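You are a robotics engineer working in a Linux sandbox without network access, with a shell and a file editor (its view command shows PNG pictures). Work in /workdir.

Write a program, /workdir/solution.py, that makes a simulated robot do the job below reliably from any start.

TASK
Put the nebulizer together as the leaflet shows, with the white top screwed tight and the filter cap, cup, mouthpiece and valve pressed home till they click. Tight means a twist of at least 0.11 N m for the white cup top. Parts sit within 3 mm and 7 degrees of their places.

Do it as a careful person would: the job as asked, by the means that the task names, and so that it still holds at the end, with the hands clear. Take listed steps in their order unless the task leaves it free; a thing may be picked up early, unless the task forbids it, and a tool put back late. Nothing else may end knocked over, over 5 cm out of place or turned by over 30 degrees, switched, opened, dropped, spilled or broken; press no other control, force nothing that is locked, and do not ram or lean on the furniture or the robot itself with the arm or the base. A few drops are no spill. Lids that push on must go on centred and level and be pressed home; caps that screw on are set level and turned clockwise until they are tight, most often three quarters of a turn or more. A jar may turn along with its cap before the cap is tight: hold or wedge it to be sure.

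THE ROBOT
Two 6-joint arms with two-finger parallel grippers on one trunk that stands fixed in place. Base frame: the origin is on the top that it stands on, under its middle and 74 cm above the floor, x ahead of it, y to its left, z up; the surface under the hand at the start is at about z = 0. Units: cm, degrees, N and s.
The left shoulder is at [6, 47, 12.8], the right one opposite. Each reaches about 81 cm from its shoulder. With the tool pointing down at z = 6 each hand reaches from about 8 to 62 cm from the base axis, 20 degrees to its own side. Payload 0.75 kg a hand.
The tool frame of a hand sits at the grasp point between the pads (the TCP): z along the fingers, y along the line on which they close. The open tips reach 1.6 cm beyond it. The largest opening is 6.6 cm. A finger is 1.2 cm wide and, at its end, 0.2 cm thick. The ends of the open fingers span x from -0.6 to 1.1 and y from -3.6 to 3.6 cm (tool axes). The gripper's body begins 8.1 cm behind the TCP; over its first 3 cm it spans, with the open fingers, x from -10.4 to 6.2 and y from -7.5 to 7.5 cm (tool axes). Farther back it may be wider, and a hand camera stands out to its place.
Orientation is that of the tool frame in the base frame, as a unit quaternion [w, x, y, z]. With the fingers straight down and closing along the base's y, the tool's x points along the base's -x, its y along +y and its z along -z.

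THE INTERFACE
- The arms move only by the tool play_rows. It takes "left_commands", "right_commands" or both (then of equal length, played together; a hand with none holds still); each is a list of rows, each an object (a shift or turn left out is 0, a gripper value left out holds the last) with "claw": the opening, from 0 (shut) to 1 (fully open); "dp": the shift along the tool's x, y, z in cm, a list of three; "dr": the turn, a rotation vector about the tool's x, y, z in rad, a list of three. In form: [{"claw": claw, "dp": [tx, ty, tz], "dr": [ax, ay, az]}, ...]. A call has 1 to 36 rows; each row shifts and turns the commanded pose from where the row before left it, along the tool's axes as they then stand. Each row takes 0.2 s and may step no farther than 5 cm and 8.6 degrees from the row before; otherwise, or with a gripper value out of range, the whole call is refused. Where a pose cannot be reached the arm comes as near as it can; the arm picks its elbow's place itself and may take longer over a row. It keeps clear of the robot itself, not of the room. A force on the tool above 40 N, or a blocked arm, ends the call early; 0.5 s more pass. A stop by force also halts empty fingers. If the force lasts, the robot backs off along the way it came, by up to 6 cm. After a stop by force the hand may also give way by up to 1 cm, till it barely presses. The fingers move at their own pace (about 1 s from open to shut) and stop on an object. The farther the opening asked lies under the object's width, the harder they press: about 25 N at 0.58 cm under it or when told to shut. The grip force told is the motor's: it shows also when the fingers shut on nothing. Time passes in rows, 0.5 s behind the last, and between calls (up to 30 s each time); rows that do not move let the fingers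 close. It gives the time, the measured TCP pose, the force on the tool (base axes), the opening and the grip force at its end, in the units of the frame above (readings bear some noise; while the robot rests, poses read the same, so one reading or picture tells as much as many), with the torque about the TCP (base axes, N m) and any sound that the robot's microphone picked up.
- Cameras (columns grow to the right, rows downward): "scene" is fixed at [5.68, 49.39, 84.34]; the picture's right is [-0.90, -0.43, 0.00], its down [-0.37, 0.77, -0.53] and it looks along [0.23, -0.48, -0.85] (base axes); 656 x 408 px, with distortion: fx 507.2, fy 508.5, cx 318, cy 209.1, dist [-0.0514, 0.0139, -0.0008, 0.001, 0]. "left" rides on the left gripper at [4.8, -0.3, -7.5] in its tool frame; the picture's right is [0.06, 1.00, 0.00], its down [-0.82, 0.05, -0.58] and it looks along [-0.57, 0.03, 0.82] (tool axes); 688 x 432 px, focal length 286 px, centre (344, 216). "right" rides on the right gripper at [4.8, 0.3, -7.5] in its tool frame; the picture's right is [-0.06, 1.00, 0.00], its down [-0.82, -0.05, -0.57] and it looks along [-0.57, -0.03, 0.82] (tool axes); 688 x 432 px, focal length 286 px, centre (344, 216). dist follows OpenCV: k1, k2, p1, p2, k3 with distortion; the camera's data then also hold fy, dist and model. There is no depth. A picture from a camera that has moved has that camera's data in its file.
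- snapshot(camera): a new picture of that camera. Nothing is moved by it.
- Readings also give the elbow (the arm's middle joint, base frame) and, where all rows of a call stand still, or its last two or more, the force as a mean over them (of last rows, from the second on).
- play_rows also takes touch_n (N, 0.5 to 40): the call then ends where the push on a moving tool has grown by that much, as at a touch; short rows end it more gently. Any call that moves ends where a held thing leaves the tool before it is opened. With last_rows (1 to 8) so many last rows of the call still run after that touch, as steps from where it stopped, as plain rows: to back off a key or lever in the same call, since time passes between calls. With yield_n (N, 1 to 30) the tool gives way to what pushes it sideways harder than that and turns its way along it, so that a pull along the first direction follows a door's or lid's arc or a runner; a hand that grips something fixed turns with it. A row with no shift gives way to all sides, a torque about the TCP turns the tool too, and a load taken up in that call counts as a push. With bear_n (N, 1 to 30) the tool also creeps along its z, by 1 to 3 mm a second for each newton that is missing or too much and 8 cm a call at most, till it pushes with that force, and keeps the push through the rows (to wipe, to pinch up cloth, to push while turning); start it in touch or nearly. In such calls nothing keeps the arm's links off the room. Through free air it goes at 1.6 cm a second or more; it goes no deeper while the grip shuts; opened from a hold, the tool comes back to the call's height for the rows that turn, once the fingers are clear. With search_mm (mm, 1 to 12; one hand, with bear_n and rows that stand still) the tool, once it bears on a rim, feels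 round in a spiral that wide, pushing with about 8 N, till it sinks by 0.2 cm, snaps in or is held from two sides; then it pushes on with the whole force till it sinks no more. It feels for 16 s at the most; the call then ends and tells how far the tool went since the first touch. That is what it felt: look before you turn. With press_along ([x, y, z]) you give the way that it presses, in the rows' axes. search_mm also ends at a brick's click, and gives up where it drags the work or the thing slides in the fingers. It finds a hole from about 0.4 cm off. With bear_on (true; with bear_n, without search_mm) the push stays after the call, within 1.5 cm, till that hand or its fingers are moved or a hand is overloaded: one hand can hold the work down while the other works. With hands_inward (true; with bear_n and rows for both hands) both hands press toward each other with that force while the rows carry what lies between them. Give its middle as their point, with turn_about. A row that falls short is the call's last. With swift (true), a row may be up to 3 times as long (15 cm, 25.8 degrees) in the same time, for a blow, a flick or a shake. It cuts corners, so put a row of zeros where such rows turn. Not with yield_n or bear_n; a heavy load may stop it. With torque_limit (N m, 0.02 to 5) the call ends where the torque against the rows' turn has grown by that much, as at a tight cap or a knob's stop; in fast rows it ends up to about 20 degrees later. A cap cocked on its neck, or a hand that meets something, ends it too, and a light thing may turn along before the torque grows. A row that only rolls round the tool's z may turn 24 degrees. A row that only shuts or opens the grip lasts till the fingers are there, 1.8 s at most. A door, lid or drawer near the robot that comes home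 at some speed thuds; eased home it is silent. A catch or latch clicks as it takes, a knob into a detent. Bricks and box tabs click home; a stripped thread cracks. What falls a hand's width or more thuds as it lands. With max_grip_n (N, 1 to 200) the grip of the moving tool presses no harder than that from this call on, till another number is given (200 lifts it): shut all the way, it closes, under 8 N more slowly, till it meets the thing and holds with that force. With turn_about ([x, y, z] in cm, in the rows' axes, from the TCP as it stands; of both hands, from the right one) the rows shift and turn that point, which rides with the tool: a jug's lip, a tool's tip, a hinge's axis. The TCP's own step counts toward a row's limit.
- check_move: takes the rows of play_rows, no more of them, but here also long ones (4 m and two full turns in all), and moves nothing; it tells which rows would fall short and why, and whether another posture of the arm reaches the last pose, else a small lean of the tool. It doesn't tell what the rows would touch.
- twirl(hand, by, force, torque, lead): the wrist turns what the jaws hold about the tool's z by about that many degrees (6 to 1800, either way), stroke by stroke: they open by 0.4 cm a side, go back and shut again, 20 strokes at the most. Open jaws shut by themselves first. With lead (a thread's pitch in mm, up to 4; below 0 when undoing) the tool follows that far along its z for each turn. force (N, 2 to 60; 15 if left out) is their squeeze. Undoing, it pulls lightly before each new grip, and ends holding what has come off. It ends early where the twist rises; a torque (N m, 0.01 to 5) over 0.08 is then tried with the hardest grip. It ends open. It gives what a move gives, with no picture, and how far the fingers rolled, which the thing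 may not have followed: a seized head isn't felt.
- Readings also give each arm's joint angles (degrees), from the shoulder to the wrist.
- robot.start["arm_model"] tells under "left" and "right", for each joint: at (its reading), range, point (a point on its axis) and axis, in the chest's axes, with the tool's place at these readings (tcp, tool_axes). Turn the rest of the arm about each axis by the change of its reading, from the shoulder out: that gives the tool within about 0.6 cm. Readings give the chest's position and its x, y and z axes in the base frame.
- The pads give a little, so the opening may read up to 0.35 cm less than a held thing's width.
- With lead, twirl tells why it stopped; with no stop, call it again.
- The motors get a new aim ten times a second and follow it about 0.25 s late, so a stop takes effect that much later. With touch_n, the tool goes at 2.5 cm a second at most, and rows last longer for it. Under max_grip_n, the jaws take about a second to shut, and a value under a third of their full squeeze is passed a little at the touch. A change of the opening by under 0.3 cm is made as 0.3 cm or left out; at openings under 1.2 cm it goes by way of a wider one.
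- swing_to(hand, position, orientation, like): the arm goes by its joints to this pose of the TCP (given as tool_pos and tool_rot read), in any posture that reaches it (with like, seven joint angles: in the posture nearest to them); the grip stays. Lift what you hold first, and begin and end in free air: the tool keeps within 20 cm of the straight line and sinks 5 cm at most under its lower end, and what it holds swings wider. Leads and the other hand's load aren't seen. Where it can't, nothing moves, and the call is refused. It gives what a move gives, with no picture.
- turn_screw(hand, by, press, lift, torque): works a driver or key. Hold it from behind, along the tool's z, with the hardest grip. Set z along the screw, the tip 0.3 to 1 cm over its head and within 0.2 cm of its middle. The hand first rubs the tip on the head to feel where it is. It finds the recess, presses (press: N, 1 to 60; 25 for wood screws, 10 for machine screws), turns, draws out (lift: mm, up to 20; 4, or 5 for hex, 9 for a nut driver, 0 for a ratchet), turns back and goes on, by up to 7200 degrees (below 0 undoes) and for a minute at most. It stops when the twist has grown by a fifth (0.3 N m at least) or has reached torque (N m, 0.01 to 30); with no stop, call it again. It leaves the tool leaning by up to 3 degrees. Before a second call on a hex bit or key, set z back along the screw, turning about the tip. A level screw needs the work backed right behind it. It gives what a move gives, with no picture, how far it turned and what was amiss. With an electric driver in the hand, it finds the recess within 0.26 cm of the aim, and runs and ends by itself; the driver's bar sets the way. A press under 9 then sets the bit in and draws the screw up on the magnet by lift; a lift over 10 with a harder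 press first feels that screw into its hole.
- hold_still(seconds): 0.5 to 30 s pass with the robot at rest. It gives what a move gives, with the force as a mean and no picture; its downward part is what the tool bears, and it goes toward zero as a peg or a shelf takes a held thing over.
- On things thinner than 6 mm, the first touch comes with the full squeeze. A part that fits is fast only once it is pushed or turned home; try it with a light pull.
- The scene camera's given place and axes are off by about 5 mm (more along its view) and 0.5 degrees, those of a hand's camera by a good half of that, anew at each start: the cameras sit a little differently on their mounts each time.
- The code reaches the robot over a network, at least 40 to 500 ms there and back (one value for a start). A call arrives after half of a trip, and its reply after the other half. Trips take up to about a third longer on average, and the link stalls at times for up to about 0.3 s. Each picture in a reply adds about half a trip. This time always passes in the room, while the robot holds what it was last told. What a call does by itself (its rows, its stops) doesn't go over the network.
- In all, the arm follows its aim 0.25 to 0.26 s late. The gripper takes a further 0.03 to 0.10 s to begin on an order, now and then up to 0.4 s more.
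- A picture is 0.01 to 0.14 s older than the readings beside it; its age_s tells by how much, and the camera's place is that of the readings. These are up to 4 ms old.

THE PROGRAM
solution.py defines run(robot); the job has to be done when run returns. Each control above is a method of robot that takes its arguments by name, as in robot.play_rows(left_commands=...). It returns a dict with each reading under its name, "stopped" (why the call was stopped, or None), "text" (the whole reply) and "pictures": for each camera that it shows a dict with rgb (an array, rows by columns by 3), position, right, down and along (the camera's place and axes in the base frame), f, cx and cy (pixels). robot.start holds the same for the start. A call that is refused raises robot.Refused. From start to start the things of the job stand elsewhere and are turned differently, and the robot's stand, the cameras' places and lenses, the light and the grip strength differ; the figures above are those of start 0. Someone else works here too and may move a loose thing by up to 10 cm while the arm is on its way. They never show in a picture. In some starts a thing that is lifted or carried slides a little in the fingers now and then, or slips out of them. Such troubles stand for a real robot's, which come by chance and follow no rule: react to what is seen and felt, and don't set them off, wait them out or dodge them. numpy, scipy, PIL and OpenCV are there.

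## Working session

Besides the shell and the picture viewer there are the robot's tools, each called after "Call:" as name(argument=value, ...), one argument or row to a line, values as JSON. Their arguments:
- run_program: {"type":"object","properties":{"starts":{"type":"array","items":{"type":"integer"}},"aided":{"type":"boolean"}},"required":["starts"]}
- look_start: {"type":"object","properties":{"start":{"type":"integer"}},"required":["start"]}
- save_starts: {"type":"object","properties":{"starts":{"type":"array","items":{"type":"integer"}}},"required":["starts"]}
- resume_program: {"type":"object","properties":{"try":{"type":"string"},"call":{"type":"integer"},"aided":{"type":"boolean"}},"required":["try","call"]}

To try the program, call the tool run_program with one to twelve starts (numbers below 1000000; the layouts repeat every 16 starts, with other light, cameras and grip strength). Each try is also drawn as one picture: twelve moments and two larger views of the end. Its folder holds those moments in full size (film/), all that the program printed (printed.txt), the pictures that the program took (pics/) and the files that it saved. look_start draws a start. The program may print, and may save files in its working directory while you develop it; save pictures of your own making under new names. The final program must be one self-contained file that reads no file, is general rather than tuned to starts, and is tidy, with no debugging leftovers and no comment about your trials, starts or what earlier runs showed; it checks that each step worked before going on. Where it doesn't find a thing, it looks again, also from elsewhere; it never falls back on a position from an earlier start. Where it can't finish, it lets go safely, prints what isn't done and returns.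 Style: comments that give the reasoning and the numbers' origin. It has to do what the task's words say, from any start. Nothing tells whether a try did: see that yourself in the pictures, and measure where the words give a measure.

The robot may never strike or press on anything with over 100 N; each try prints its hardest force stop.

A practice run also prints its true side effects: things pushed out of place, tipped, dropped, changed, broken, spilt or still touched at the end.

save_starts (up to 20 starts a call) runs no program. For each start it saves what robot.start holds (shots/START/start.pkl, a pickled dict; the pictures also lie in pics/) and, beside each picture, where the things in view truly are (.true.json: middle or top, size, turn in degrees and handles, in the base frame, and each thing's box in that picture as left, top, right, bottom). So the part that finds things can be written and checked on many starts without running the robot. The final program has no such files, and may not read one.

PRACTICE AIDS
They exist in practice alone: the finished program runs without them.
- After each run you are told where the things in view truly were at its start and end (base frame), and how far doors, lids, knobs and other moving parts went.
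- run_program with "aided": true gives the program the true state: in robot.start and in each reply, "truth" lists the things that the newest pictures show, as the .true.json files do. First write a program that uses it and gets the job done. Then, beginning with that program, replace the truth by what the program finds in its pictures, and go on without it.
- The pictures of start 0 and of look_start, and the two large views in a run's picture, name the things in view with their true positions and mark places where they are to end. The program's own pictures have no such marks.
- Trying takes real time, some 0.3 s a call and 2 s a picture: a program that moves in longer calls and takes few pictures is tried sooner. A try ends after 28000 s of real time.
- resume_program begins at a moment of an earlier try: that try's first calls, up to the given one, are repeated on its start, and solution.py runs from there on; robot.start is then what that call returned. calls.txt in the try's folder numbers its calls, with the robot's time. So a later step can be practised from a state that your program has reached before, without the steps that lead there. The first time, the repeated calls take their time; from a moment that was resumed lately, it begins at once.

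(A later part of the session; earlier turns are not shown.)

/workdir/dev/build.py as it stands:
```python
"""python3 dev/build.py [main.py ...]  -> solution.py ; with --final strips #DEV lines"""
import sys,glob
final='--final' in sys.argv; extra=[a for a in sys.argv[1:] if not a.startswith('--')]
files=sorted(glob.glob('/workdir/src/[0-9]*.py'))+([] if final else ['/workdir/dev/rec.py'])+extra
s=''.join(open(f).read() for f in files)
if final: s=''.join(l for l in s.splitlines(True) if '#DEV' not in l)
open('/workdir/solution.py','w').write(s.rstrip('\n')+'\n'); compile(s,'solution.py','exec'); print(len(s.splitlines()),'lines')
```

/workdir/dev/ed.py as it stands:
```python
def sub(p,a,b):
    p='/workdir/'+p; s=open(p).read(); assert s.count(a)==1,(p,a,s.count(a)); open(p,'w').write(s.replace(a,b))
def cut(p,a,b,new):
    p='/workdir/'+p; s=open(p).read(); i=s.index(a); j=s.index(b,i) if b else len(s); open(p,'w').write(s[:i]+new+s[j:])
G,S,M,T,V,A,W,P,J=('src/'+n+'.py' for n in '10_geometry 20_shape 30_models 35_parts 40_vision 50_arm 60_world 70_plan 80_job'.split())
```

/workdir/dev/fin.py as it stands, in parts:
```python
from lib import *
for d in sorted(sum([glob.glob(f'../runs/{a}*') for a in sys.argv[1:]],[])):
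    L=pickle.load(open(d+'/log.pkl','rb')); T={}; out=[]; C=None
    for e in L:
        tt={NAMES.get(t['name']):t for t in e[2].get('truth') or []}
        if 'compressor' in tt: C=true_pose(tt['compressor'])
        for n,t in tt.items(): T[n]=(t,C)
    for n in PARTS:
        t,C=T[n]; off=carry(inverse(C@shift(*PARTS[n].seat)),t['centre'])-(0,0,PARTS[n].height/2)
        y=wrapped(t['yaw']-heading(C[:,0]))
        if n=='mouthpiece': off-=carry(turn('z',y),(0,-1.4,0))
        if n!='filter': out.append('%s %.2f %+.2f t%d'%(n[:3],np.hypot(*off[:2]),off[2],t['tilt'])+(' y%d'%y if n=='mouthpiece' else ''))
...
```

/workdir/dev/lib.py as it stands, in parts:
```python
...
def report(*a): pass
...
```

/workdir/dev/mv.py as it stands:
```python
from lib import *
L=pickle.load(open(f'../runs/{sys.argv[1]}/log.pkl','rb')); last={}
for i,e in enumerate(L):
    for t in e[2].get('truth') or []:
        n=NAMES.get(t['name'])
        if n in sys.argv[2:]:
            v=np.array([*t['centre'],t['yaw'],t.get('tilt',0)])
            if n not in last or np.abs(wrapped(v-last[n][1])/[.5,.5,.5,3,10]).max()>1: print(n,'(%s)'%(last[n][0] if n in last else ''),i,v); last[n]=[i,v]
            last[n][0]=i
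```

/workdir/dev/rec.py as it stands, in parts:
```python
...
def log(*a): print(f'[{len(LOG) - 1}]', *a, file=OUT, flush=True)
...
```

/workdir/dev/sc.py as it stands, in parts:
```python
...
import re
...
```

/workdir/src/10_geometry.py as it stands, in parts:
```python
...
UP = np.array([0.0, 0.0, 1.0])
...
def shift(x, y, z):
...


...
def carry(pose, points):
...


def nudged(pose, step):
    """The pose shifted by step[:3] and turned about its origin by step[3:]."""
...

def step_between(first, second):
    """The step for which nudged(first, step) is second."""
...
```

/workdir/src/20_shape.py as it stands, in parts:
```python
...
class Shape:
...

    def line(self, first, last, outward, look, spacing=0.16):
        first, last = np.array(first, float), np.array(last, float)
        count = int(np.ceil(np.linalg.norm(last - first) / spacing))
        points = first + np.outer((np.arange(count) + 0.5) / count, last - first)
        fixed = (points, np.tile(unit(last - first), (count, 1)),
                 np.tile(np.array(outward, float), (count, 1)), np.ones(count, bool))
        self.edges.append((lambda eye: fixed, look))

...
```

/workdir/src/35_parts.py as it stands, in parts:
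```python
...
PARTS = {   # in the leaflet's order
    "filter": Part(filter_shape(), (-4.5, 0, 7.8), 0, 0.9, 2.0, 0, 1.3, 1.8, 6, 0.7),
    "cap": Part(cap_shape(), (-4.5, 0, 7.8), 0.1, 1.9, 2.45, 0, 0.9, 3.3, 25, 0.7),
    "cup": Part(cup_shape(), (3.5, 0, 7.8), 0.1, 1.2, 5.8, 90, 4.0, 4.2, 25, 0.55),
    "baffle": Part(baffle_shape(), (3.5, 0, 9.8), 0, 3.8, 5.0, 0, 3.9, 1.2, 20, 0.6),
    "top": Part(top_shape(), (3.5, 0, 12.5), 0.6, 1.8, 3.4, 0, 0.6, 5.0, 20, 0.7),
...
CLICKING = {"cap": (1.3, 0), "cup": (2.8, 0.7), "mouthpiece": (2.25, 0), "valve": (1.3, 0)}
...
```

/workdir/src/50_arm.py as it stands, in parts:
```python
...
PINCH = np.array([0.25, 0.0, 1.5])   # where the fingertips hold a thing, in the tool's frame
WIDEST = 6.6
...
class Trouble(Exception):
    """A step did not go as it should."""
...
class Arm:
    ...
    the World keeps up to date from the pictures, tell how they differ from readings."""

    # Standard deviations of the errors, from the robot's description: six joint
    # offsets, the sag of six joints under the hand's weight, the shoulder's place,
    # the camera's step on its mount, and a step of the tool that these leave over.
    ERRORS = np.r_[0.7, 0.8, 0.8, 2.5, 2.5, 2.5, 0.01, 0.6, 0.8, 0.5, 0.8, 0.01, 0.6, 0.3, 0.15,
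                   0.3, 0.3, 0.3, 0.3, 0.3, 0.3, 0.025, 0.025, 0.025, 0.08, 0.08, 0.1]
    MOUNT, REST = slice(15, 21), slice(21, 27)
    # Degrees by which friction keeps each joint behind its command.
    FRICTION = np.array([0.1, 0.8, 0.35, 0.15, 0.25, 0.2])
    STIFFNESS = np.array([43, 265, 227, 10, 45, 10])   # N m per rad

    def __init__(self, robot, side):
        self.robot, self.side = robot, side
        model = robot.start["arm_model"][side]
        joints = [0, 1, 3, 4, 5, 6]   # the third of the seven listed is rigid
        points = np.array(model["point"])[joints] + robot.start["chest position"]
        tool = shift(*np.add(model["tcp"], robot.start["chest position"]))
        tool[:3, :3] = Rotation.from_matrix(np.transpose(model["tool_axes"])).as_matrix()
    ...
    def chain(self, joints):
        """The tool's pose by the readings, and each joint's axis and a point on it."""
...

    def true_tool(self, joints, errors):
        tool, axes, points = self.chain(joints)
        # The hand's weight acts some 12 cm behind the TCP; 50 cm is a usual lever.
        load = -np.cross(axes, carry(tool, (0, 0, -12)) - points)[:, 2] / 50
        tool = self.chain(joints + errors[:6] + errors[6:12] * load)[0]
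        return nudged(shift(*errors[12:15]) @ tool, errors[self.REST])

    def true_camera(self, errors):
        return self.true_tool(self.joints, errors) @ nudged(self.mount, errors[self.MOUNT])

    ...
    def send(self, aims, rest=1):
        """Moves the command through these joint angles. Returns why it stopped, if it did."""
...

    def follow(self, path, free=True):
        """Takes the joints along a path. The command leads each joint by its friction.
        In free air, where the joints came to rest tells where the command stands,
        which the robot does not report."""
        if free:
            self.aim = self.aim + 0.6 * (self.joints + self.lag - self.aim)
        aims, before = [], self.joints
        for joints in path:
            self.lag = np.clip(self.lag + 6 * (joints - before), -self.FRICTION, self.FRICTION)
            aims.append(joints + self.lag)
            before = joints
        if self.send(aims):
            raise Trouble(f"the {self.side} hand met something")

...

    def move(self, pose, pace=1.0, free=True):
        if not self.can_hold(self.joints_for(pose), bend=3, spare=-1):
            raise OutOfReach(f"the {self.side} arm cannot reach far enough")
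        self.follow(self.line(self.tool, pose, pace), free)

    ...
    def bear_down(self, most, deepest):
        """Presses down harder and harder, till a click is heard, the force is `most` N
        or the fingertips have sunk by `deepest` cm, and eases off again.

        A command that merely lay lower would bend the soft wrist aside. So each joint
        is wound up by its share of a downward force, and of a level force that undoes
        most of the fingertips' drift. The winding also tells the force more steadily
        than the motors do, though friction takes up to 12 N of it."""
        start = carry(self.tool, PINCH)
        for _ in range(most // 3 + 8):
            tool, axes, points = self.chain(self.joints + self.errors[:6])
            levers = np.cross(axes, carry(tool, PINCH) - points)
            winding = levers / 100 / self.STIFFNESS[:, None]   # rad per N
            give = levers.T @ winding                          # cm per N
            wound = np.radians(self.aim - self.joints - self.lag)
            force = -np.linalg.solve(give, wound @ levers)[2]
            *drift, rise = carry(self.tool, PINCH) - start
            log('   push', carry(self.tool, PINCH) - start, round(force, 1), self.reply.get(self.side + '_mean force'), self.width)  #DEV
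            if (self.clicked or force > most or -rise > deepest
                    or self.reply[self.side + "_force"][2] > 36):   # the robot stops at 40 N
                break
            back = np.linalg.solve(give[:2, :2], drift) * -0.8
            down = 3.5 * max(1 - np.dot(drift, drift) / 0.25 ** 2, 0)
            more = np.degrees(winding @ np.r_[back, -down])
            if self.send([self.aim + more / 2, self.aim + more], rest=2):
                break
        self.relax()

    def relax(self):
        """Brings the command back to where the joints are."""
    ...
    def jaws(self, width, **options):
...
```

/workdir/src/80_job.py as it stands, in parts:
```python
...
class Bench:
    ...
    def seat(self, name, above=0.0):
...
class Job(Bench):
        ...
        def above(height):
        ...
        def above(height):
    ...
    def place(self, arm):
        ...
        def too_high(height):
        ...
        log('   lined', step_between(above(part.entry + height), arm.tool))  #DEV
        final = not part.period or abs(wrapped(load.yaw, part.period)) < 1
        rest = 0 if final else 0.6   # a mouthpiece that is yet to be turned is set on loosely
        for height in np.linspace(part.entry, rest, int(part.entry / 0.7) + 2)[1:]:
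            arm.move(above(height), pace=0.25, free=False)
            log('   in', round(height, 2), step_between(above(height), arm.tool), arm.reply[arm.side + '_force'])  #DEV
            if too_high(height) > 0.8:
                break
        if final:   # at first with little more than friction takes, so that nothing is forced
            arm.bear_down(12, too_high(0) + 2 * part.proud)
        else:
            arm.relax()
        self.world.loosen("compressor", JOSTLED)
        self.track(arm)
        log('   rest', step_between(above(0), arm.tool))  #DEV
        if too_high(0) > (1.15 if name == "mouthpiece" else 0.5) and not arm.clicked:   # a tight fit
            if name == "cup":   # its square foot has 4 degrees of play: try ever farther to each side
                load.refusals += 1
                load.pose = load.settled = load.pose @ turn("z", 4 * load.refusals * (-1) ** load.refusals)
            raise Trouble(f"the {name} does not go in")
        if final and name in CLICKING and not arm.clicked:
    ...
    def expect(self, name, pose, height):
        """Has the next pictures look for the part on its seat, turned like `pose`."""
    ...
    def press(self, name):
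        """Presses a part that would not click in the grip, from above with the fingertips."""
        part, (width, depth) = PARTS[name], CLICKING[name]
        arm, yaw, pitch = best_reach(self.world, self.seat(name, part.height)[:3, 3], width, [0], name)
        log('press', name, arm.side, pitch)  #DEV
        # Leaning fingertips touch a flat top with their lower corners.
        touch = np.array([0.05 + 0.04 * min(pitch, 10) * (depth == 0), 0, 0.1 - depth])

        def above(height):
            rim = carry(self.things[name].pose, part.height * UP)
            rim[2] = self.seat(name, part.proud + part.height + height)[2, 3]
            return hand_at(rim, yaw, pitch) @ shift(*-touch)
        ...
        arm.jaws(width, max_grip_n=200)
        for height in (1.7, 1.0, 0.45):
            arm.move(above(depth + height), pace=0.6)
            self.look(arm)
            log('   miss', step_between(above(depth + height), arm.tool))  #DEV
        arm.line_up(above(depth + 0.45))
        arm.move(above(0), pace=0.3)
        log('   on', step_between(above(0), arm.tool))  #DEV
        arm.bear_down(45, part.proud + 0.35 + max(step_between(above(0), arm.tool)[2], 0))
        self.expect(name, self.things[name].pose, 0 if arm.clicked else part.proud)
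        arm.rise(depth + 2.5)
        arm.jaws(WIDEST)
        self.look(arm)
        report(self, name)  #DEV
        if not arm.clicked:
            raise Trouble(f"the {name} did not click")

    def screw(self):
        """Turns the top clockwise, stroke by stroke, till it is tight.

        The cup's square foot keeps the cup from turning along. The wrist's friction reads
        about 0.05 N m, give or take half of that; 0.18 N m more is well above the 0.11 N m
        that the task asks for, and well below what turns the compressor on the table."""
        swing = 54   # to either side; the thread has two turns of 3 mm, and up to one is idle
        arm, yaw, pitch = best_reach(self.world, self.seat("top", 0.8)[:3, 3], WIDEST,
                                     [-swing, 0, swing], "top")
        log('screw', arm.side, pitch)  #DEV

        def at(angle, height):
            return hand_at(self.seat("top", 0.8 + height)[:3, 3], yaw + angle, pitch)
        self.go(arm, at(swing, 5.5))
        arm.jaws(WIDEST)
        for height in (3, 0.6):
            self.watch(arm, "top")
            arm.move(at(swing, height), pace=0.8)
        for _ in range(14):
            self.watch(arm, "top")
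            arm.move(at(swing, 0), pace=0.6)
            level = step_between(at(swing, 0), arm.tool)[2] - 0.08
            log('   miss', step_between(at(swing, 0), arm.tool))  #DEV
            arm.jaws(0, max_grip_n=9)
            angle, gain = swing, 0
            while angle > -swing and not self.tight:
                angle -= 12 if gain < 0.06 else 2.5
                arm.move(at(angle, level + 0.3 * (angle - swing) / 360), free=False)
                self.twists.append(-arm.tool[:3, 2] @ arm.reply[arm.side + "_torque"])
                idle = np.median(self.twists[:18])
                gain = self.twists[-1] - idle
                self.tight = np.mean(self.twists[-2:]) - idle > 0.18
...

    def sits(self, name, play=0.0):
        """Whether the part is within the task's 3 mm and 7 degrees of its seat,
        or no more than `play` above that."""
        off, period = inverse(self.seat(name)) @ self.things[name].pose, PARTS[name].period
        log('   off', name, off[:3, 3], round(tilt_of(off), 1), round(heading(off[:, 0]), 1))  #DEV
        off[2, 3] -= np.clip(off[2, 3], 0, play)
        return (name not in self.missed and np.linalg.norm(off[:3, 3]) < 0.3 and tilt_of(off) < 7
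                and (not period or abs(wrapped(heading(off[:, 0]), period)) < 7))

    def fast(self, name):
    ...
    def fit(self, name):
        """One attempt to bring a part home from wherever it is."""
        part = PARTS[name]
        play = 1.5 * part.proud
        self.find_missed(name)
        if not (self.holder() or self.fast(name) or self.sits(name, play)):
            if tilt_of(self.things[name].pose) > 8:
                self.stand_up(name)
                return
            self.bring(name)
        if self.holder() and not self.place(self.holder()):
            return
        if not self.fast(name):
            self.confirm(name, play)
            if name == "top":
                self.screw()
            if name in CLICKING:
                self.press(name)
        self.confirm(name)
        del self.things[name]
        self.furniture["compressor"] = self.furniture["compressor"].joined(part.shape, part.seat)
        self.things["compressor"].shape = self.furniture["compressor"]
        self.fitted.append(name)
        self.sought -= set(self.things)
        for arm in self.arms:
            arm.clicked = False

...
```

```bash
cd /workdir/dev && cat > /tmp/e.py <<'EOF'
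from ed import *
sub(A,'''    # Degrees by which friction keeps each joint behind its command.
    FRICTION = np.array([0.1, 0.8, 0.35, 0.15, 0.25, 0.2])
''','''    # Degrees by which friction keeps each joint behind its command, unloaded and for each
    # unit of burden: a little under the true dead band, so that no move overshoots.
    FRICTION = np.array([[0.1, 0.55, 0.37, 0.15, 0.25, 0.2], [0, 0.38, 0, 0, 0, 0]])
''')
cut(A,'    def true_tool(self, joints, errors):','    def true_camera','''    def burden(self, joints):
        """Each joint's lever on the hand's weight, which acts some 12 cm behind the TCP,
        in units of a usual 50 cm."""
        tool, axes, points = self.chain(joints)
        return -np.cross(axes, carry(tool, (0, 0, -12)) - points)[:, 2] / 50

    def winding(self):
        """For each joint, the rad by which it gives to each N on the fingertips,
        and the cm that these move for each rad."""
        tool, axes, points = self.chain(self.joints + self.errors[:6])
        levers = np.cross(axes, carry(tool, PINCH) - points)
        return levers / 100 / self.STIFFNESS[:, None], levers

    def true_tool(self, joints, errors):
        tool = self.chain(joints + errors[:6] + errors[6:12] * self.burden(joints))[0]
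        return nudged(shift(*errors[12:15]) @ tool, errors[self.REST])

''')
cut(A,'    def follow(self, path, free=True):','    def line(self','''    def follow(self, path, free=True, push=0):
        """Takes the joints along a path, bearing down with `push` N. The command leads each
        joint by its friction. In free air, where the joints came to rest tells where the
        command stands, which the robot does not report."""
        if free:
            self.aim = self.aim + 0.6 * (self.joints + self.lag - self.aim)
        aims, before, wound = [], self.joints, np.degrees(self.winding()[0] @ UP) * -push
        for joints in path:
            friction = self.FRICTION[0] + self.FRICTION[1] * np.abs(self.burden(joints))
            self.lag = np.clip(self.lag + 6 * (joints - before), -friction, friction)
            aims.append(joints + self.lag + wound)
            before = joints
        if self.send(aims):
            raise Trouble(f"the {self.side} hand met something")

''')
sub(A,'''    def move(self, pose, pace=1.0, free=True):''','''    def move(self, pose, pace=1.0, **options):''')
sub(A,'''        self.follow(self.line(self.tool, pose, pace), free)''','''        self.follow(self.line(self.tool, pose, pace), **options)''')
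sub(A,'''        start = carry(self.tool, PINCH)
        for _ in range(most // 3 + 8):
            tool, axes, points = self.chain(self.joints + self.errors[:6])
            levers = np.cross(axes, carry(tool, PINCH) - points)
            winding = levers / 100 / self.STIFFNESS[:, None]   # rad per N
            give = levers.T @ winding                          # cm per N
''','''        start, clicked = carry(self.tool, PINCH), self.clicked
        for _ in range(most // 3 + 8):
            winding, levers = self.winding()
            give = levers.T @ winding   # cm per N
''')
sub(A,'''            if (self.clicked or force > most''','''            if (self.clicked != clicked or force > most''')
sub(J,'''        if final:   # at first with little more than friction takes, so that nothing is forced
            arm.bear_down(12, too_high(0) + 2 * part.proud)
''','''        if final and not arm.clicked:   # with little more than friction takes, to force nothing
            arm.bear_down(12, too_high(0) + 2 * part.proud)
''')
sub(J,'''        """Presses a part that would not click in the grip, from above with the fingertips."""
        part, (width, depth) = PARTS[name], CLICKING[name]
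''','''        """Presses a part from above with the fingertips: till it clicks, or if it has
        clicked already, just enough to set it level."""
        part, (width, depth) = PARTS[name], CLICKING[name]
        proud, force = (0, 25) if self.fast(name) else (part.proud, 45)
''')
sub(J,'''self.seat(name, part.proud + part.height + height)[2, 3]''','''self.seat(name, proud + part.height + height)[2, 3]''')
sub(J,'''        arm.bear_down(45, part.proud + 0.35 + max(step_between(above(0), arm.tool)[2], 0))
        self.expect(name, self.things[name].pose, 0 if arm.clicked else part.proud)
''','''        arm.bear_down(force, proud + 0.35 + max(step_between(above(0), arm.tool)[2], 0))
        self.expect(name, self.things[name].pose, 0 if self.fast(name) else proud)
''')
sub(J,'''        if not arm.clicked:
            raise Trouble(f"the {name} did not click")''','''        if not self.fast(name):
            raise Trouble(f"the {name} did not click")''')
sub(J,'''            if name in CLICKING:
                self.press(name)
''','''            if name in CLICKING:
                self.press(name)
        elif name == "valve":   # it and the mouthpiece can click while still a little cocked
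            self.press(name)
''')
cut(J,'''            arm.jaws(0, max_grip_n=9)''','''            arm.relax()
            arm.jaws(WIDEST)''','''            arm.jaws(0, max_grip_n=12)
            angle = swing
            while angle > -swing and not self.tight:
                angle -= 12 if self.gain(1) < 0.06 and self.gain(3) < 0.04 else 2.5
                arm.move(at(angle, level + 0.3 * (angle - swing) / 360), free=False, push=6)
                self.twists.append(-arm.tool[:3, 2] @ arm.reply[arm.side + "_torque"])
                self.tight = any(self.gain(count) > 0.11 + 0.1 / count ** 0.5 for count in (2, 4, 8))
                log('   turn', angle, '%.3f %.3f' % (self.twists[-1], self.gain(1)), step_between(at(angle, 0), arm.tool), arm.width, arm.reply[arm.side + '_gripper_force'])  #DEV
''')
sub(J,'''            level = step_between(at(swing, 0), arm.tool)[2] - 0.08
''','''            level = step_between(at(swing, 0), arm.tool)[2]
''')
sub(J,'''        The cup's square foot keeps the cup from turning along. The wrist's friction reads
        about 0.05 N m, give or take half of that; 0.18 N m more is well above the 0.11 N m
        that the task asks for, and well below what turns the compressor on the table."""''','''        The cup's square foot keeps the cup from turning along, and a push from above keeps
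        the compressor from it. Torque readings scatter by 0.025 N m, so the top counts as
        tight once a mean of them passes the task's 0.11 N m by four standard errors."""''')
sub(J,'''    def sits(self, name''','''    def gain(self, count):
        """By how much the last torques exceed those of the first two strokes, which are
        little but the wrist's friction."""
        return np.mean(self.twists[-count:]) - np.median(self.twists[:18]) if self.twists else 0

    def sits(self, name''')
EOF
python3 /tmp/e.py 2>&1 | tail -3; cp /tmp/e.py e_tmp.py && python3 e_tmp.py; rm e_tmp.py; cd .. && grep -n "move(.*free\|follow(" src/*.py | cut -c1-170
```

```text
  File "/tmp/e.py", line 1, in <module>
    from ed import *
ModuleNotFoundError: No module named 'ed'
src/50_arm.py:187:    def follow(self, path, free=True, push=0):
src/50_arm.py:213:        self.follow(self.line(self.tool, pose, pace), **options)
src/50_arm.py:223:        self.follow(self.line(self.tool, self.raised(self.tool, self.tool[2, 3] + height), 0.8), free=False)
src/50_arm.py:245:        self.follow([joints for here, there in zip(stations, stations[1:])
src/80_job.py:284:        arm.move(shift(0, 0, 3) @ arm.tool, pace=0.6, free=False)
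src/80_job.py:307:            arm.move(above(height), pace=0.5, free=height > 0)
src/80_job.py:376:            arm.move(above(height), pace=0.25, free=False)
src/80_job.py:402:                arm.move(above(too_high(0) - 0.2), free=False)
src/80_job.py:477:                arm.move(at(angle, level + 0.3 * (angle - swing) / 360), free=False, push=6)
src/80_job.py:489:            arm.follow([arm.joints_for(at(back, 0.6)) for back in np.arange(angle, swing + 1, 6)])
```

```bash
cd /workdir && python3 dev/build.py
```

```text
1969 lines
```

Call:
run_program(
  starts=[40,56,57,169,58,60,63,51],
  aided=true,
)

```text
start 40: the program ran to its end; ended at 749 s after 533 calls; force stops 0; side effects: none; picture: runs/024_start40/film.png
truly, at the start (base frame, cm): nebulizer compressor middle [39.6, 2.4, 4.6], turned -173.0 degrees; air filter middle [28.4, 29.3, 1.4], turned -73.0 degrees; green baffle middle [27.9, -13.7, 2.9], turned -80.0 degrees; blue filter cap middle [30.4, 22.6, 1.6], turned -73.0 degrees; nebulizer cup middle [36.1, 28.0, 3.3], turned -73.0 degrees; white cup top middle [35.3, -12.6, 2.1], turned -80.0 degrees; clear mouthpiece middle [35.8, -20.3, 2.7], turned -80.0 degrees; orange valve middle [28.5, -21.2, 1.3], turned -80.0 degrees; gray peg tray middle [32.5, -16.9, 1.0], turned -80.0 degrees; small gray tray middle [32.8, 26.9, 0.6], turned -73.0 degrees; nebulizer leaflet middle [62.2, 4.3, 13.3], turned -87.0 degrees
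truly, at the end (base frame, cm): nebulizer compressor middle [38.8, 2.4, 4.6], turned -174.0 degrees; green baffle middle [35.3, 2.0, 12.3], turned -46.0 degrees; blue filter cap middle [43.2, 2.9, 9.0], turned -120.0 degrees; nebulizer cup middle [35.3, 2.0, 10.7], turned -86.0 degrees; white cup top middle [35.3, 2.0, 14.2], turned -57.0 degrees; clear mouthpiece middle [35.2, 3.4, 16.1], turned -176.0 degrees; orange valve middle [35.3, 2.0, 18.6], turned -23.0 degrees; blue pajama top middle [33.7, 56.9, 3.0], its own corners (two of the hem, then the upper outer ends) [[36.2, 57.9, 1.2], [33.9, 58.7, 0.1], [27.5, 65.5, 0.1], [36.7, 47.0, 1.6]], the middle of its top edge [28.6, 54.9, 0.2], 22% lying open; small gray tray middle [32.8, 26.9, 0.6], turned -73.0 degrees; gray peg tray middle [32.5, -17.0, 1.0], turned -80.0 degrees
cup TROUBLE the cup does not go in
The nebulizer is put together.

start 56: the program ran to its end; ended at 854 s after 496 calls; force stops 0; side effects: none; picture: runs/024_start56/film.png
truly, at the start (base frame, cm): nebulizer compressor middle [39.6, 2.4, 4.6], turned -173.0 degrees; air filter middle [28.4, 29.3, 1.4], turned -73.0 degrees; green baffle middle [27.9, -13.7, 2.9], turned -80.0 degrees; blue filter cap middle [30.4, 22.6, 1.6], turned -73.0 degrees; nebulizer cup middle [36.1, 28.0, 3.3], turned -73.0 degrees; white cup top middle [35.3, -12.6, 2.1], turned -80.0 degrees; clear mouthpiece middle [35.8, -20.3, 2.7], turned -80.0 degrees; orange valve middle [28.5, -21.2, 1.3], turned -80.0 degrees; gray peg tray middle [32.5, -16.9, 1.0], turned -80.0 degrees; small gray tray middle [32.8, 26.9, 0.6], turned -73.0 degrees; nebulizer leaflet middle [62.2, 4.3, 13.3], turned -87.0 degrees
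truly, at the end (base frame, cm): nebulizer compressor middle [38.5, 2.5, 4.6], turned -174.0 degrees; green baffle middle [35.0, 2.2, 12.3], turned -46.0 degrees; blue filter cap middle [42.9, 2.9, 9.0], turned -120.0 degrees; nebulizer cup middle [35.0, 2.2, 10.7], turned -87.0 degrees; white cup top middle [35.0, 2.2, 14.2], turned -46.0 degrees; clear mouthpiece middle [35.0, 3.6, 16.1], turned -179.0 degrees; orange valve middle [35.0, 2.2, 18.6], turned -26.0 degrees; blue pajama top middle [33.7, 56.9, 3.0], its own corners (two of the hem, then the upper outer ends) [[36.2, 57.9, 1.2], [33.9, 58.7, 0.1], [27.5, 65.5, 0.1], [36.7, 47.0, 1.6]], the middle of its top edge [28.6, 54.9, 0.2], 22% lying open; small gray tray middle [32.8, 26.9, 0.6], turned -73.0 degrees; gray peg tray middle [32.4, -17.0, 1.0], turned -80.0 degrees
The nebulizer is put together.

start 57: the program ran to its end; ended at 1045 s after 594 calls; force stops 1, the hardest at 40 N; side effects: none; picture: runs/024_start57/film.png
truly, at the start (base frame, cm): nebulizer compressor middle [38.3, 9.2, 4.6], turned -80.0 degrees; air filter middle [30.1, 34.9, 1.4], turned -80.0 degrees; green baffle middle [29.6, -11.2, 2.9], turned -76.0 degrees; blue filter cap middle [31.3, 28.0, 1.6], turned -80.0 degrees; nebulizer cup middle [37.6, 32.7, 3.3], turned -80.0 degrees; white cup top middle [37.0, -9.6, 2.1], turned -76.0 degrees; clear mouthpiece middle [38.0, -17.3, 2.7], turned -76.0 degrees; orange valve middle [30.8, -18.6, 1.3], turned -76.0 degrees; gray peg tray middle [34.5, -14.1, 1.0], turned -76.0 degrees; small gray tray middle [34.1, 32.1, 0.6], turned -80.0 degrees; nebulizer leaflet middle [61.1, 17.7, 13.3], turned -95.0 degrees
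truly, at the end (base frame, cm): nebulizer compressor middle [37.1, 9.5, 4.6], turned -89.0 degrees; green baffle middle [37.2, 6.1, 12.3], turned -77.0 degrees; blue filter cap middle [37.0, 14.0, 9.0], turned -129.0 degrees; nebulizer cup middle [37.2, 6.0, 10.7], turned -91.0 degrees; white cup top middle [37.2, 6.0, 14.2], turned -27.0 degrees; clear mouthpiece middle [35.8, 6.0, 16.2], turned -89.0 degrees; orange valve middle [37.2, 6.0, 18.6], turned -16.0 degrees; blue pajama top middle [33.7, 61.9, 3.0], its own corners (two of the hem, then the upper outer ends) [[36.2, 62.9, 1.2], [33.9, 63.7, 0.1], [27.5, 70.5, 0.1], [36.7, 52.0, 1.6]], the middle of its top edge [28.6, 59.9, 0.2], 22% lying open; small gray tray middle [34.1, 32.1, 0.6], turned -80.0 degrees; gray peg tray middle [34.5, -14.1, 1.0], turned -76.0 degrees
cup TROUBLE the cup has been moved
cup TROUBLE the cup does not go in
cup TROUBLE the cup does not go in
The nebulizer is put together.

start 169: the program ran to its end; ended at 983 s after 528 calls; force stops 0; side effects: none; picture: runs/024_start169/film.png
truly, at the start (base frame, cm): nebulizer compressor middle [38.3, 9.2, 4.6], turned -80.0 degrees; air filter middle [30.1, 34.9, 1.4], turned -80.0 degrees; green baffle middle [29.6, -11.2, 2.9], turned -76.0 degrees; blue filter cap middle [31.3, 28.0, 1.6], turned -80.0 degrees; nebulizer cup middle [37.6, 32.7, 3.3], turned -80.0 degrees; white cup top middle [37.0, -9.6, 2.1], turned -76.0 degrees; clear mouthpiece middle [38.0, -17.3, 2.7], turned -76.0 degrees; orange valve middle [30.8, -18.6, 1.3], turned -76.0 degrees; gray peg tray middle [34.5, -14.1, 1.0], turned -76.0 degrees; small gray tray middle [34.1, 32.1, 0.6], turned -80.0 degrees; nebulizer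 leaflet middle [61.1, 17.7, 13.3], turned -95.0 degrees; blue pajama top middle [33.7, 61.9, 3.0], its own corners (two of the hem, then the upper outer ends) [[36.2, 62.9, 1.2], [33.9, 63.7, 0.1], [27.5, 70.5, 0.1], [36.7, 52.0, 1.6]], the middle of its top edge [28.6, 59.9, 0.2], 22% lying open
truly, at the end (base frame, cm): nebulizer compressor middle [37.2, 8.9, 4.6], turned -88.0 degrees; green baffle middle [37.4, 5.5, 12.3], turned -71.0 degrees; blue filter cap middle [37.0, 13.4, 9.0], turned -128.0 degrees; nebulizer cup middle [37.4, 5.4, 10.7], turned -90.0 degrees; white cup top middle [37.4, 5.4, 14.2], turned -48.0 degrees; clear mouthpiece middle [35.9, 5.4, 16.1], turned -89.0 degrees; orange valve middle [37.3, 5.4, 18.6], turned -13.0 degrees; blue pajama top middle [33.7, 61.9, 3.0], its own corners (two of the hem, then the upper outer ends) [[36.2, 62.9, 1.2], [33.9, 63.7, 0.1], [27.5, 70.5, 0.1], [36.7, 52.0, 1.6]], the middle of its top edge [28.6, 59.9, 0.2], 22% lying open; small gray tray middle [34.1, 32.1, 0.6], turned -80.0 degrees; gray peg tray middle [34.5, -14.1, 1.0], turned -76.0 degrees
The nebulizer is put together.

start 58: the program ran to its end; ended at 914 s after 603 calls; force stops 0; side effects: none; picture: runs/024_start58/film.png
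truly, at the start (base frame, cm): nebulizer compressor middle [32.4, 4.8, 4.6], turned -8.0 degrees; air filter middle [27.2, 28.7, 1.4], turned -87.0 degrees; green baffle middle [27.5, -15.3, 2.9], turned -110.0 degrees; blue filter cap middle [27.5, 21.8, 1.6], turned -87.0 degrees; nebulizer cup middle [34.3, 25.6, 3.3], turned -87.0 degrees; white cup top middle [34.5, -18.0, 2.1], turned -110.0 degrees; clear mouthpiece middle [31.0, -25.0, 2.7], turned -110.0 degrees; orange valve middle [24.3, -22.1, 1.3], turned -110.0 degrees; gray peg tray middle [29.9, -20.4, 1.0], turned -110.0 degrees; small gray tray middle [30.8, 25.4, 0.6], turned -87.0 degrees; nebulizer leaflet middle [55.3, -5.3, 13.3], turned -93.0 degrees
truly, at the end (base frame, cm): nebulizer compressor middle [32.5, 5.0, 4.6], turned -7.0 degrees; green baffle middle [35.9, 4.5, 12.3], turned -64.0 degrees; blue filter cap middle [28.0, 5.5, 9.0], turned -125.0 degrees; nebulizer cup middle [36.0, 4.5, 10.7], turned -100.0 degrees; white cup top middle [36.0, 4.5, 14.2], turned -56.0 degrees; clear mouthpiece middle [35.9, 3.1, 16.1], turned -2.0 degrees; orange valve middle [36.0, 4.5, 18.6], turned -58.0 degrees; gray peg tray middle [29.9, -20.4, 1.0], turned -110.0 degrees
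cup TROUBLE the cup does not go in
The nebulizer is put together.

start 60: the program ran to its end; ended at 694 s after 480 calls; force stops 0; side effects: none; picture: runs/024_start60/film.png
truly, at the start (base frame, cm): nebulizer compressor middle [35.0, -1.2, 4.6], turned 30.0 degrees; air filter middle [30.0, 27.8, 1.4], turned -114.0 degrees; green baffle middle [28.8, -18.9, 2.9], turned -89.0 degrees; blue filter cap middle [27.2, 21.4, 1.6], turned -114.0 degrees; nebulizer cup middle [35.0, 21.8, 3.3], turned -114.0 degrees; white cup top middle [36.3, -19.0, 2.1], turned -89.0 degrees; clear mouthpiece middle [35.5, -26.8, 2.7], turned -89.0 degrees; orange valve middle [28.3, -26.4, 1.3], turned -89.0 degrees; gray peg tray middle [32.9, -22.8, 1.0], turned -89.0 degrees; nebulizer leaflet middle [60.2, 5.2, 13.3], turned -89.0 degrees; small gray tray middle [31.8, 23.2, 0.6], turned -114.0 degrees
truly, at the end (base frame, cm): nebulizer compressor middle [34.4, -0.5, 4.6], turned 34.0 degrees; green baffle middle [37.3, 1.5, 12.3], turned -40.0 degrees; blue filter cap middle [30.7, -3.0, 9.0], turned -161.0 degrees; nebulizer cup middle [37.3, 1.5, 10.7], turned -148.0 degrees; white cup top middle [37.3, 1.5, 14.2], turned -41.0 degrees; clear mouthpiece middle [38.1, 0.3, 16.1], turned 35.0 degrees; orange valve middle [37.3, 1.5, 18.6], turned -35.0 degrees; blue pajama top middle [33.7, 51.9, 3.0], its own corners (two of the hem, then the upper outer ends) [[36.2, 52.9, 1.2], [33.9, 53.7, 0.1], [27.5, 60.5, 0.1], [36.7, 42.0, 1.6]], the middle of its top edge [28.6, 49.9, 0.2], 22% lying open; gray peg tray middle [32.8, -22.9, 1.0], turned -89.0 degrees; small gray tray middle [31.8, 23.2, 0.6], turned -114.0 degrees
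The nebulizer is put together.

start 63: the program ran to its end; ended at 665 s after 474 calls; force stops 0; side effects: none; picture: runs/024_start63/film.png
truly, at the start (base frame, cm): nebulizer compressor middle [40.0, -6.3, 4.6], turned -104.0 degrees; air filter middle [29.2, 21.2, 1.4], turned -78.0 degrees; green baffle middle [32.7, -27.6, 2.9], turned -111.0 degrees; blue filter cap middle [30.5, 14.3, 1.6], turned -78.0 degrees; nebulizer cup middle [36.7, 19.1, 3.3], turned -78.0 degrees; white cup top middle [39.6, -30.7, 2.1], turned -111.0 degrees; clear mouthpiece middle [35.9, -37.5, 2.7], turned -111.0 degrees; orange valve middle [29.3, -34.4, 1.3], turned -111.0 degrees; blue pajama top middle [33.7, 46.9, 3.0], its own corners (two of the hem, then the upper outer ends) [[36.2, 47.9, 1.2], [33.9, 48.7, 0.1], [27.5, 55.5, 0.1], [36.7, 37.0, 1.6]], the middle of its top edge [28.6, 44.9, 0.2], 22% lying open; gray peg tray middle [35.0, -32.8, 1.0], turned -111.0 degrees; small gray tray middle [33.3, 18.4, 0.6], turned -78.0 degrees; nebulizer leaflet middle [61.2, -8.2, 13.3], turned -86.0 degrees
truly, at the end (base frame, cm): nebulizer compressor middle [39.4, -6.5, 4.6], turned -107.0 degrees; green baffle middle [38.4, -9.8, 12.3], turned -40.0 degrees; blue filter cap middle [40.7, -2.2, 9.0], turned -127.0 degrees; nebulizer cup middle [38.4, -9.9, 10.7], turned -19.0 degrees; white cup top middle [38.4, -9.9, 14.2], turned -61.0 degrees; clear mouthpiece middle [37.0, -9.5, 16.1], turned -106.0 degrees; orange valve middle [38.4, -9.9, 18.6], turned -50.0 degrees; blue pajama top middle [33.7, 46.9, 3.0], its own corners (two of the hem, then the upper outer ends) [[36.2, 47.9, 1.2], [33.9, 48.7, 0.1], [27.5, 55.5, 0.1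], [36.7, 37.0, 1.6]], the middle of its top edge [28.6, 44.9, 0.2], 22% lying open; gray peg tray middle [35.0, -32.8, 1.0], turned -111.0 degrees; small gray tray middle [33.3, 18.4, 0.6], turned -78.0 degrees
The nebulizer is put together.

start 51: the program ran to its end; ended at 802 s after 501 calls; force stops 0; side effects: none; picture: runs/024_start51/film.png
truly, at the start (base frame, cm): nebulizer compressor middle [34.4, 2.5, 4.6], turned -73.0 degrees; air filter middle [31.0, 30.8, 1.4], turned -107.0 degrees; green baffle middle [28.8, -14.0, 2.9], turned -90.0 degrees; blue filter cap middle [28.9, 24.1, 1.6], turned -107.0 degrees; nebulizer cup middle [36.6, 25.4, 3.3], turned -107.0 degrees; white cup top middle [36.3, -14.3, 2.1], turned -90.0 degrees; clear mouthpiece middle [35.4, -22.0, 2.7], turned -90.0 degrees; orange valve middle [28.2, -21.5, 1.3], turned -90.0 degrees; gray peg tray middle [32.9, -18.0, 1.0], turned -90.0 degrees; small gray tray middle [33.3, 26.4, 0.6], turned -107.0 degrees; nebulizer leaflet middle [58.4, 9.2, 13.3], turned -94.0 degrees
truly, at the end (base frame, cm): nebulizer compressor middle [33.6, 1.5, 4.6], turned -81.0 degrees; green baffle middle [34.2, -1.9, 12.3], turned -114.0 degrees; blue filter cap middle [33.0, 5.9, 9.0], turned -88.0 degrees; nebulizer cup middle [34.2, -2.0, 10.7], turned -174.0 degrees; white cup top middle [34.2, -2.0, 14.2], turned -73.0 degrees; clear mouthpiece middle [32.8, -2.2, 16.1], turned -81.0 degrees; orange valve middle [34.2, -2.0, 18.6], turned -41.0 degrees; blue pajama top middle [33.7, 56.9, 3.0], its own corners (two of the hem, then the upper outer ends) [[36.2, 57.9, 1.2], [33.9, 58.7, 0.1], [27.5, 65.5, 0.1], [36.7, 47.0, 1.6]], the middle of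 its top edge [28.6, 54.9, 0.2], 22% lying open; small gray tray middle [33.3, 26.4, 0.6], turned -107.0 degrees; gray peg tray middle [32.8, -18.1, 1.0], turned -90.0 degrees
cup TROUBLE the cup does not go in
The nebulizer is put together.
```

```bash
cd /workdir/dev; python3 sc.py 024; python3 fin.py 024; for r in 024_start57 024_start169 024_start51 024_start56; do echo $r; python3 mv.py $r compressor | cut -c1-100; done
```

```text
24_start169 l pitch 5 n 66 comp turned -6.0 Fz -13.8.. 10.6 mean  3.0 dz -0.12..0.01 last gains [0.07 0.11 0.18 0.16 0.14 0.22]
024_start40 l pitch 5 n 64 comp turned -2.0 Fz  -9.9.. 11.8 mean  3.1 dz -0.21..0.00 last gains [-0.02  0.05  0.11  0.18  0.18  0.19]
024_start51 r pitch 5 n 65 comp turned -8.0 Fz -15.0..  9.4 mean  1.8 dz -0.15..0.00 last gains [0.01 0.06 0.14 0.17 0.15 0.21]
024_start56 l pitch 5 n 65 comp turned -4.0 Fz  -5.0.. 11.0 mean  3.2 dz -0.13..0.00 last gains [0.13 0.12 0.17 0.14 0.16 0.2 ]
024_start57 l pitch 5 n 61 comp turned -8.0 Fz -11.6.. 10.9 mean  2.4 dz -0.12..0.03 last gains [ 0.02  0.01 -0.04  0.02  0.15  0.22]
024_start58 l pitch 0 n 72 comp turned 1.0 Fz  -4.3.. 11.5 mean  1.8 dz -0.37..0.03 last gains [ 0.08  0.17  0.06 -0.04  0.04  0.33]
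024_start60 l pitch 15 n 66 comp turned 6.0 Fz -10.3.. 10.4 mean  3.4 dz -0.17..0.00 last gains [-0.05 -0.07  0.04  0.08  0.21  0.19]
024_start63 r pitch 0 n 67 comp turned -2.0 Fz  -8.3.. 14.1 mean  3.4 dz -0.10..0.01 last gains [0.12 0.15 0.1  0.12 0.21 0.16]
start169 cap 0.04 -0.02 t0 | cup 0.08 -0.00 t0 | baf 0.13 +0.00 t0 | top 0.08 -0.00 t0 | mou 0.03 -0.10 t0 y-1 | val 0.02 -0.07 t1
_start40 cap 0.08 -0.02 t0 | cup 0.04 -0.00 t0 | baf 0.04 +0.00 t0 | top 0.04 -0.00 t0 | mou 0.04 -0.10 t0 y-2 | val 0.04 -0.07 t1
_start51 cap 0.11 -0.02 t0 | cup 0.07 -0.00 t0 | baf 0.08 +0.00 t0 | top 0.07 -0.00 t0 | mou 0.04 -0.10 t0 y0 | val 0.07 -0.07 t1
_start56 cap 0.10 -0.02 t0 | cup 0.07 -0.00 t0 | baf 0.07 +0.00 t0 | top 0.07 -0.00 t0 | mou 0.07 -0.10 t0 y-5 | val 0.07 -0.07 t0
_start57 cap 0.02 -0.02 t0 | cup 0.04 -0.00 t0 | baf 0.11 +0.00 t0 | top 0.04 -0.00 t0 | mou 0.05 +0.00 t0 y0 | val 0.04 -0.07 t1
_start58 cap 0.06 -0.02 t0 | cup 0.08 -0.00 t0 | baf 0.10 +0.00 t0 | top 0.08 -0.00 t0 | mou 0.08 -0.10 t0 y5 | val 0.08 -0.07 t0
_start60 cap 0.03 -0.02 t0 | cup 0.04 -0.00 t0 | baf 0.04 +0.00 t0 | top 0.04 -0.00 t0 | mou 0.01 -0.10 t0 y1 | val 0.04 -0.07 t0
_start63 cap 0.02 -0.02 t0 | cup 0.06 -0.00 t0 | baf 0.05 +0.00 t0 | top 0.06 -0.00 t0 | mou 0.05 -0.10 t0 y1 | val 0.06 -0.07 t0
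024_start57
compressor () 0 [ 38.3   9.2   4.6 -80.    0. ]
compressor (385) 386 [ 37.7   9.6   4.6 -84.    0. ]
compressor (417) 418 [ 37.2  10.    4.6 -88.    0. ]
024_start169
compressor () 0 [ 38.3   9.2   4.6 -80.    0. ]
compressor (285) 286 [ 37.7   9.4   4.6 -83.    0. ]
compressor (335) 336 [ 37.2   9.7   4.6 -87.    0. ]
compressor (484) 485 [ 37.2   9.    4.6 -87.    0. ]
024_start51
compressor () 0 [ 34.4   2.5   4.6 -73.    0. ]
compressor (301) 302 [ 33.9   2.1   4.6 -77.    0. ]
compressor (369) 370 [ 33.8   1.7   4.6 -81.    0. ]
024_start56
compressor () 0 [  39.6    2.4    4.6 -173.     0. ]
compressor (311) 312 [  38.9    2.9    4.6 -177.     0. ]
```

```bash
cd /workdir/dev && grep -n "#" ../runs/024_start57/log.txt | cut -c1-220 | head -30; python3 y1.py cup 2>&1 | tail -30; cat y1.py
```

```text
138:[89]      # play_rows ['heard: snap']
279:[195]      # play_rows ['stopped in row 3 (left hand): the force on the tool passed its limit at 40 N (the readings are from after the stop); the commanded pose is now the measured one']
303:[219]      # play_rows ['heard: snap']
617:[513]      # play_rows ['heard: snap']
684:[564]      # play_rows ['heard: snap']
22_start167 l pitch  1 true-est (hand x,y,z) [ 0.08  0.01 -0.02] yaw true    1 est  0.3 tilt 1 rest 0.05 
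22_start169 l pitch  9 true-est (hand x,y,z) [ 0.02 -0.01  0.02] yaw true   -2 est  0.1 tilt 0 rest 0.0 
22_start179 l pitch  9 true-est (hand x,y,z) [-0.04 -0.02  0.03] yaw true    0 est  0.2 tilt 1 rest 0.05 
022_start26 l pitch 10 true-est (hand x,y,z) [-0.02 -0.03  0.03] yaw true    0 est -0.1 tilt 0 rest -0.01 
023_start20 l pitch  1 true-est (hand x,y,z) [ 0.06  0.03 -0.03] yaw true   -1 est  0.0 tilt 1 rest -0.07 
023_start22 l pitch  7 true-est (hand x,y,z) [-0.03  0.01  0.02] yaw true   -4 est -0.1 tilt 1 rest 0.88 FAIL
023_start22 l pitch  7 true-est (hand x,y,z) [-0.05  0.05  0.04] yaw true    1 est  0.2 tilt 1 rest 0.03 
023_start38 l pitch  8 true-est (hand x,y,z) [0.22 0.04 0.15] yaw true  -18 est  0.1 tilt 2 rest 0.97 FAIL
023_start38 l pitch 10 true-est (hand x,y,z) [0.18 0.05 0.18] yaw true  -13 est  0.2 tilt 2 rest 0.93 FAIL
023_start38 l pitch 14 true-est (hand x,y,z) [0.27 0.02 0.23] yaw true  -21 est -0.2 tilt 2 rest 1.01 FAIL
023_start38 l pitch 16 true-est (hand x,y,z) [0.26 0.07 0.18] yaw true   -3 est -0.1 tilt 2 rest 0.98 FAIL
023_start38 l pitch 21 true-est (hand x,y,z) [0.29 0.06 0.18] yaw true  -13 est  0.1 tilt 1 rest 1.02 FAIL
023_start38 l pitch 23 true-est (hand x,y,z) [0.34 0.06 0.12] yaw true    7 est -0.1 tilt 1 rest 1.02 FAIL
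023_start38 l pitch 26 true-est (hand x,y,z) [0.26 0.02 0.08] yaw true  -16 est  0.1 tilt 2 rest 1.05 FAIL
023_start39 l pitch  1 true-est (hand x,y,z) [ 0.03 -0.07 -0.02] yaw true   -1 est  0.0 tilt 1 rest -0.08 
023_start40 l pitch  9 true-est (hand x,y,z) [-0.   -0.04  0.05] yaw true   -1 est  0.1 tilt 0 rest 0.02 
023_start42 l pitch 10 true-est (hand x,y,z) [ 0.05 -0.02  0.02] yaw true   -1 est  0.0 tilt 0 rest 0.07 
24_start169 l pitch  9 true-est (hand x,y,z) [ 0.03 -0.04  0.01] yaw true   -1 est  0.0 tilt 0 rest -0.12 
024_start40 l pitch 10 true-est (hand x,y,z) [ 0.04 -0.01 -0.04] yaw true   -5 est  0.1 tilt 0 rest 0.88 FAIL
024_start40 l pitch  9 true-est (hand x,y,z) [ 0.07  0.01 -0.03] yaw true    0 est  0.0 tilt 0 rest 0.02 
024_start51 l pitch 10 true-est (hand x,y,z) [ 0.01 -0.02 -0.02] yaw true   -4 est  0.1 tilt 2 rest 1.03 FAIL
024_start51 l pitch  8 true-est (hand x,y,z) [-0.04 -0.02  0.05] yaw true    0 est -0.1 tilt 1 rest 0.03 
024_start56 l pitch 10 true-est (hand x,y,z) [-0.   -0.01  0.  ] yaw true   -1 est  0.2 tilt 1 rest -0.11 
024_start57 l pitch 10 true-est (hand x,y,z) [0.11 0.04 0.14] yaw true    3 est -0.0 tilt 5 rest 0.74 FAIL
024_start57 l pitch  9 true-est (hand x,y,z) [0.07 0.02 0.13] yaw true    8 est  0.1 tilt 4 rest 1.02 FAIL
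024_start57 l pitch  8 true-est (hand x,y,z) [0.06 0.06 0.1 ] yaw true    0 est  0.1 tilt 4 rest -0.06 
024_start58 l pitch 10 true-est (hand x,y,z) [0.06 0.02 0.07] yaw true   -6 est  0.3 tilt 0 rest 0.93 FAIL
024_start58 l pitch 13 true-est (hand x,y,z) [ 0.07 -0.    0.03] yaw true   -1 est  0.2 tilt 0 rest 0.17 
024_start60 l pitch 10 true-est (hand x,y,z) [ 0.    0.12 -0.02] yaw true   -1 est  0.3 tilt 1 rest 0.02 
024_start63 l pitch 36 true-est (hand x,y,z) [-0.01  0.02 -0.  ] yaw true   -2 est  0.0 tilt 0 rest -0.07 
from lib import *
import re
name=sys.argv[1]; tn=[k for k,v in NAMES.items() if v==name][0]
for d in sorted(glob.glob('../runs/01[57]*')+glob.glob('../runs/02*')):
    L=pickle.load(open(d+'/log.pkl','rb')); K=pickle.load(open(d+'/kept.pkl','rb')); txt=open(d+'/log.txt').read().split('\n'); cur=None
    for k,l in enumerate(txt):
        if '== fit' in l: cur=l.split()[3]
        if 'lined' in l and cur==name:
            j=int(re.match(r'\[(\d+)',l).group(1)); i=max(x for x in K if x<=j)
            T={t['name']:t for t in L[i][2].get('truth') or []}
            if tn not in T or 'nebulizer compressor' not in T: continue
            c=T['nebulizer compressor']; t=T[tn]; C=true_pose(c); seat=C@shift(*PARTS[name].seat)
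            P=K[i]['tool']@K[i]['load'][1]; Ce=K[i]['things']['compressor']@shift(*PARTS[name].seat); rel=inverse(Ce)@P
            mid=(0,-1.45 if name=='mouthpiece' else 0,PARTS[name].height/2)
            e=carry(inverse(seat),t['centre'])-carry(rel,mid); h=inverse(upright(inverse(Ce)@K[i]['tool']))[:3,:3]@e
            rest=next(x for x in txt[k:] if ' rest ' in x); r=float(re.findall(r'-?\d+\.\d*',rest)[2])
            print(d[-11:],K[i]['side'][0],'pitch %2d'%(180-tilt_of(K[i]['tool'])),'true-est (hand x,y,z)',h,'yaw true %4.0f est %4.1f'%(wrapped(t['yaw']-c['yaw'],90),wrapped(heading(rel[:,0]),90)),'tilt',t['tilt'],'rest',r,'FAIL' if 'TROUBLE' in txt[txt.index(rest,k)+1] else '')
```

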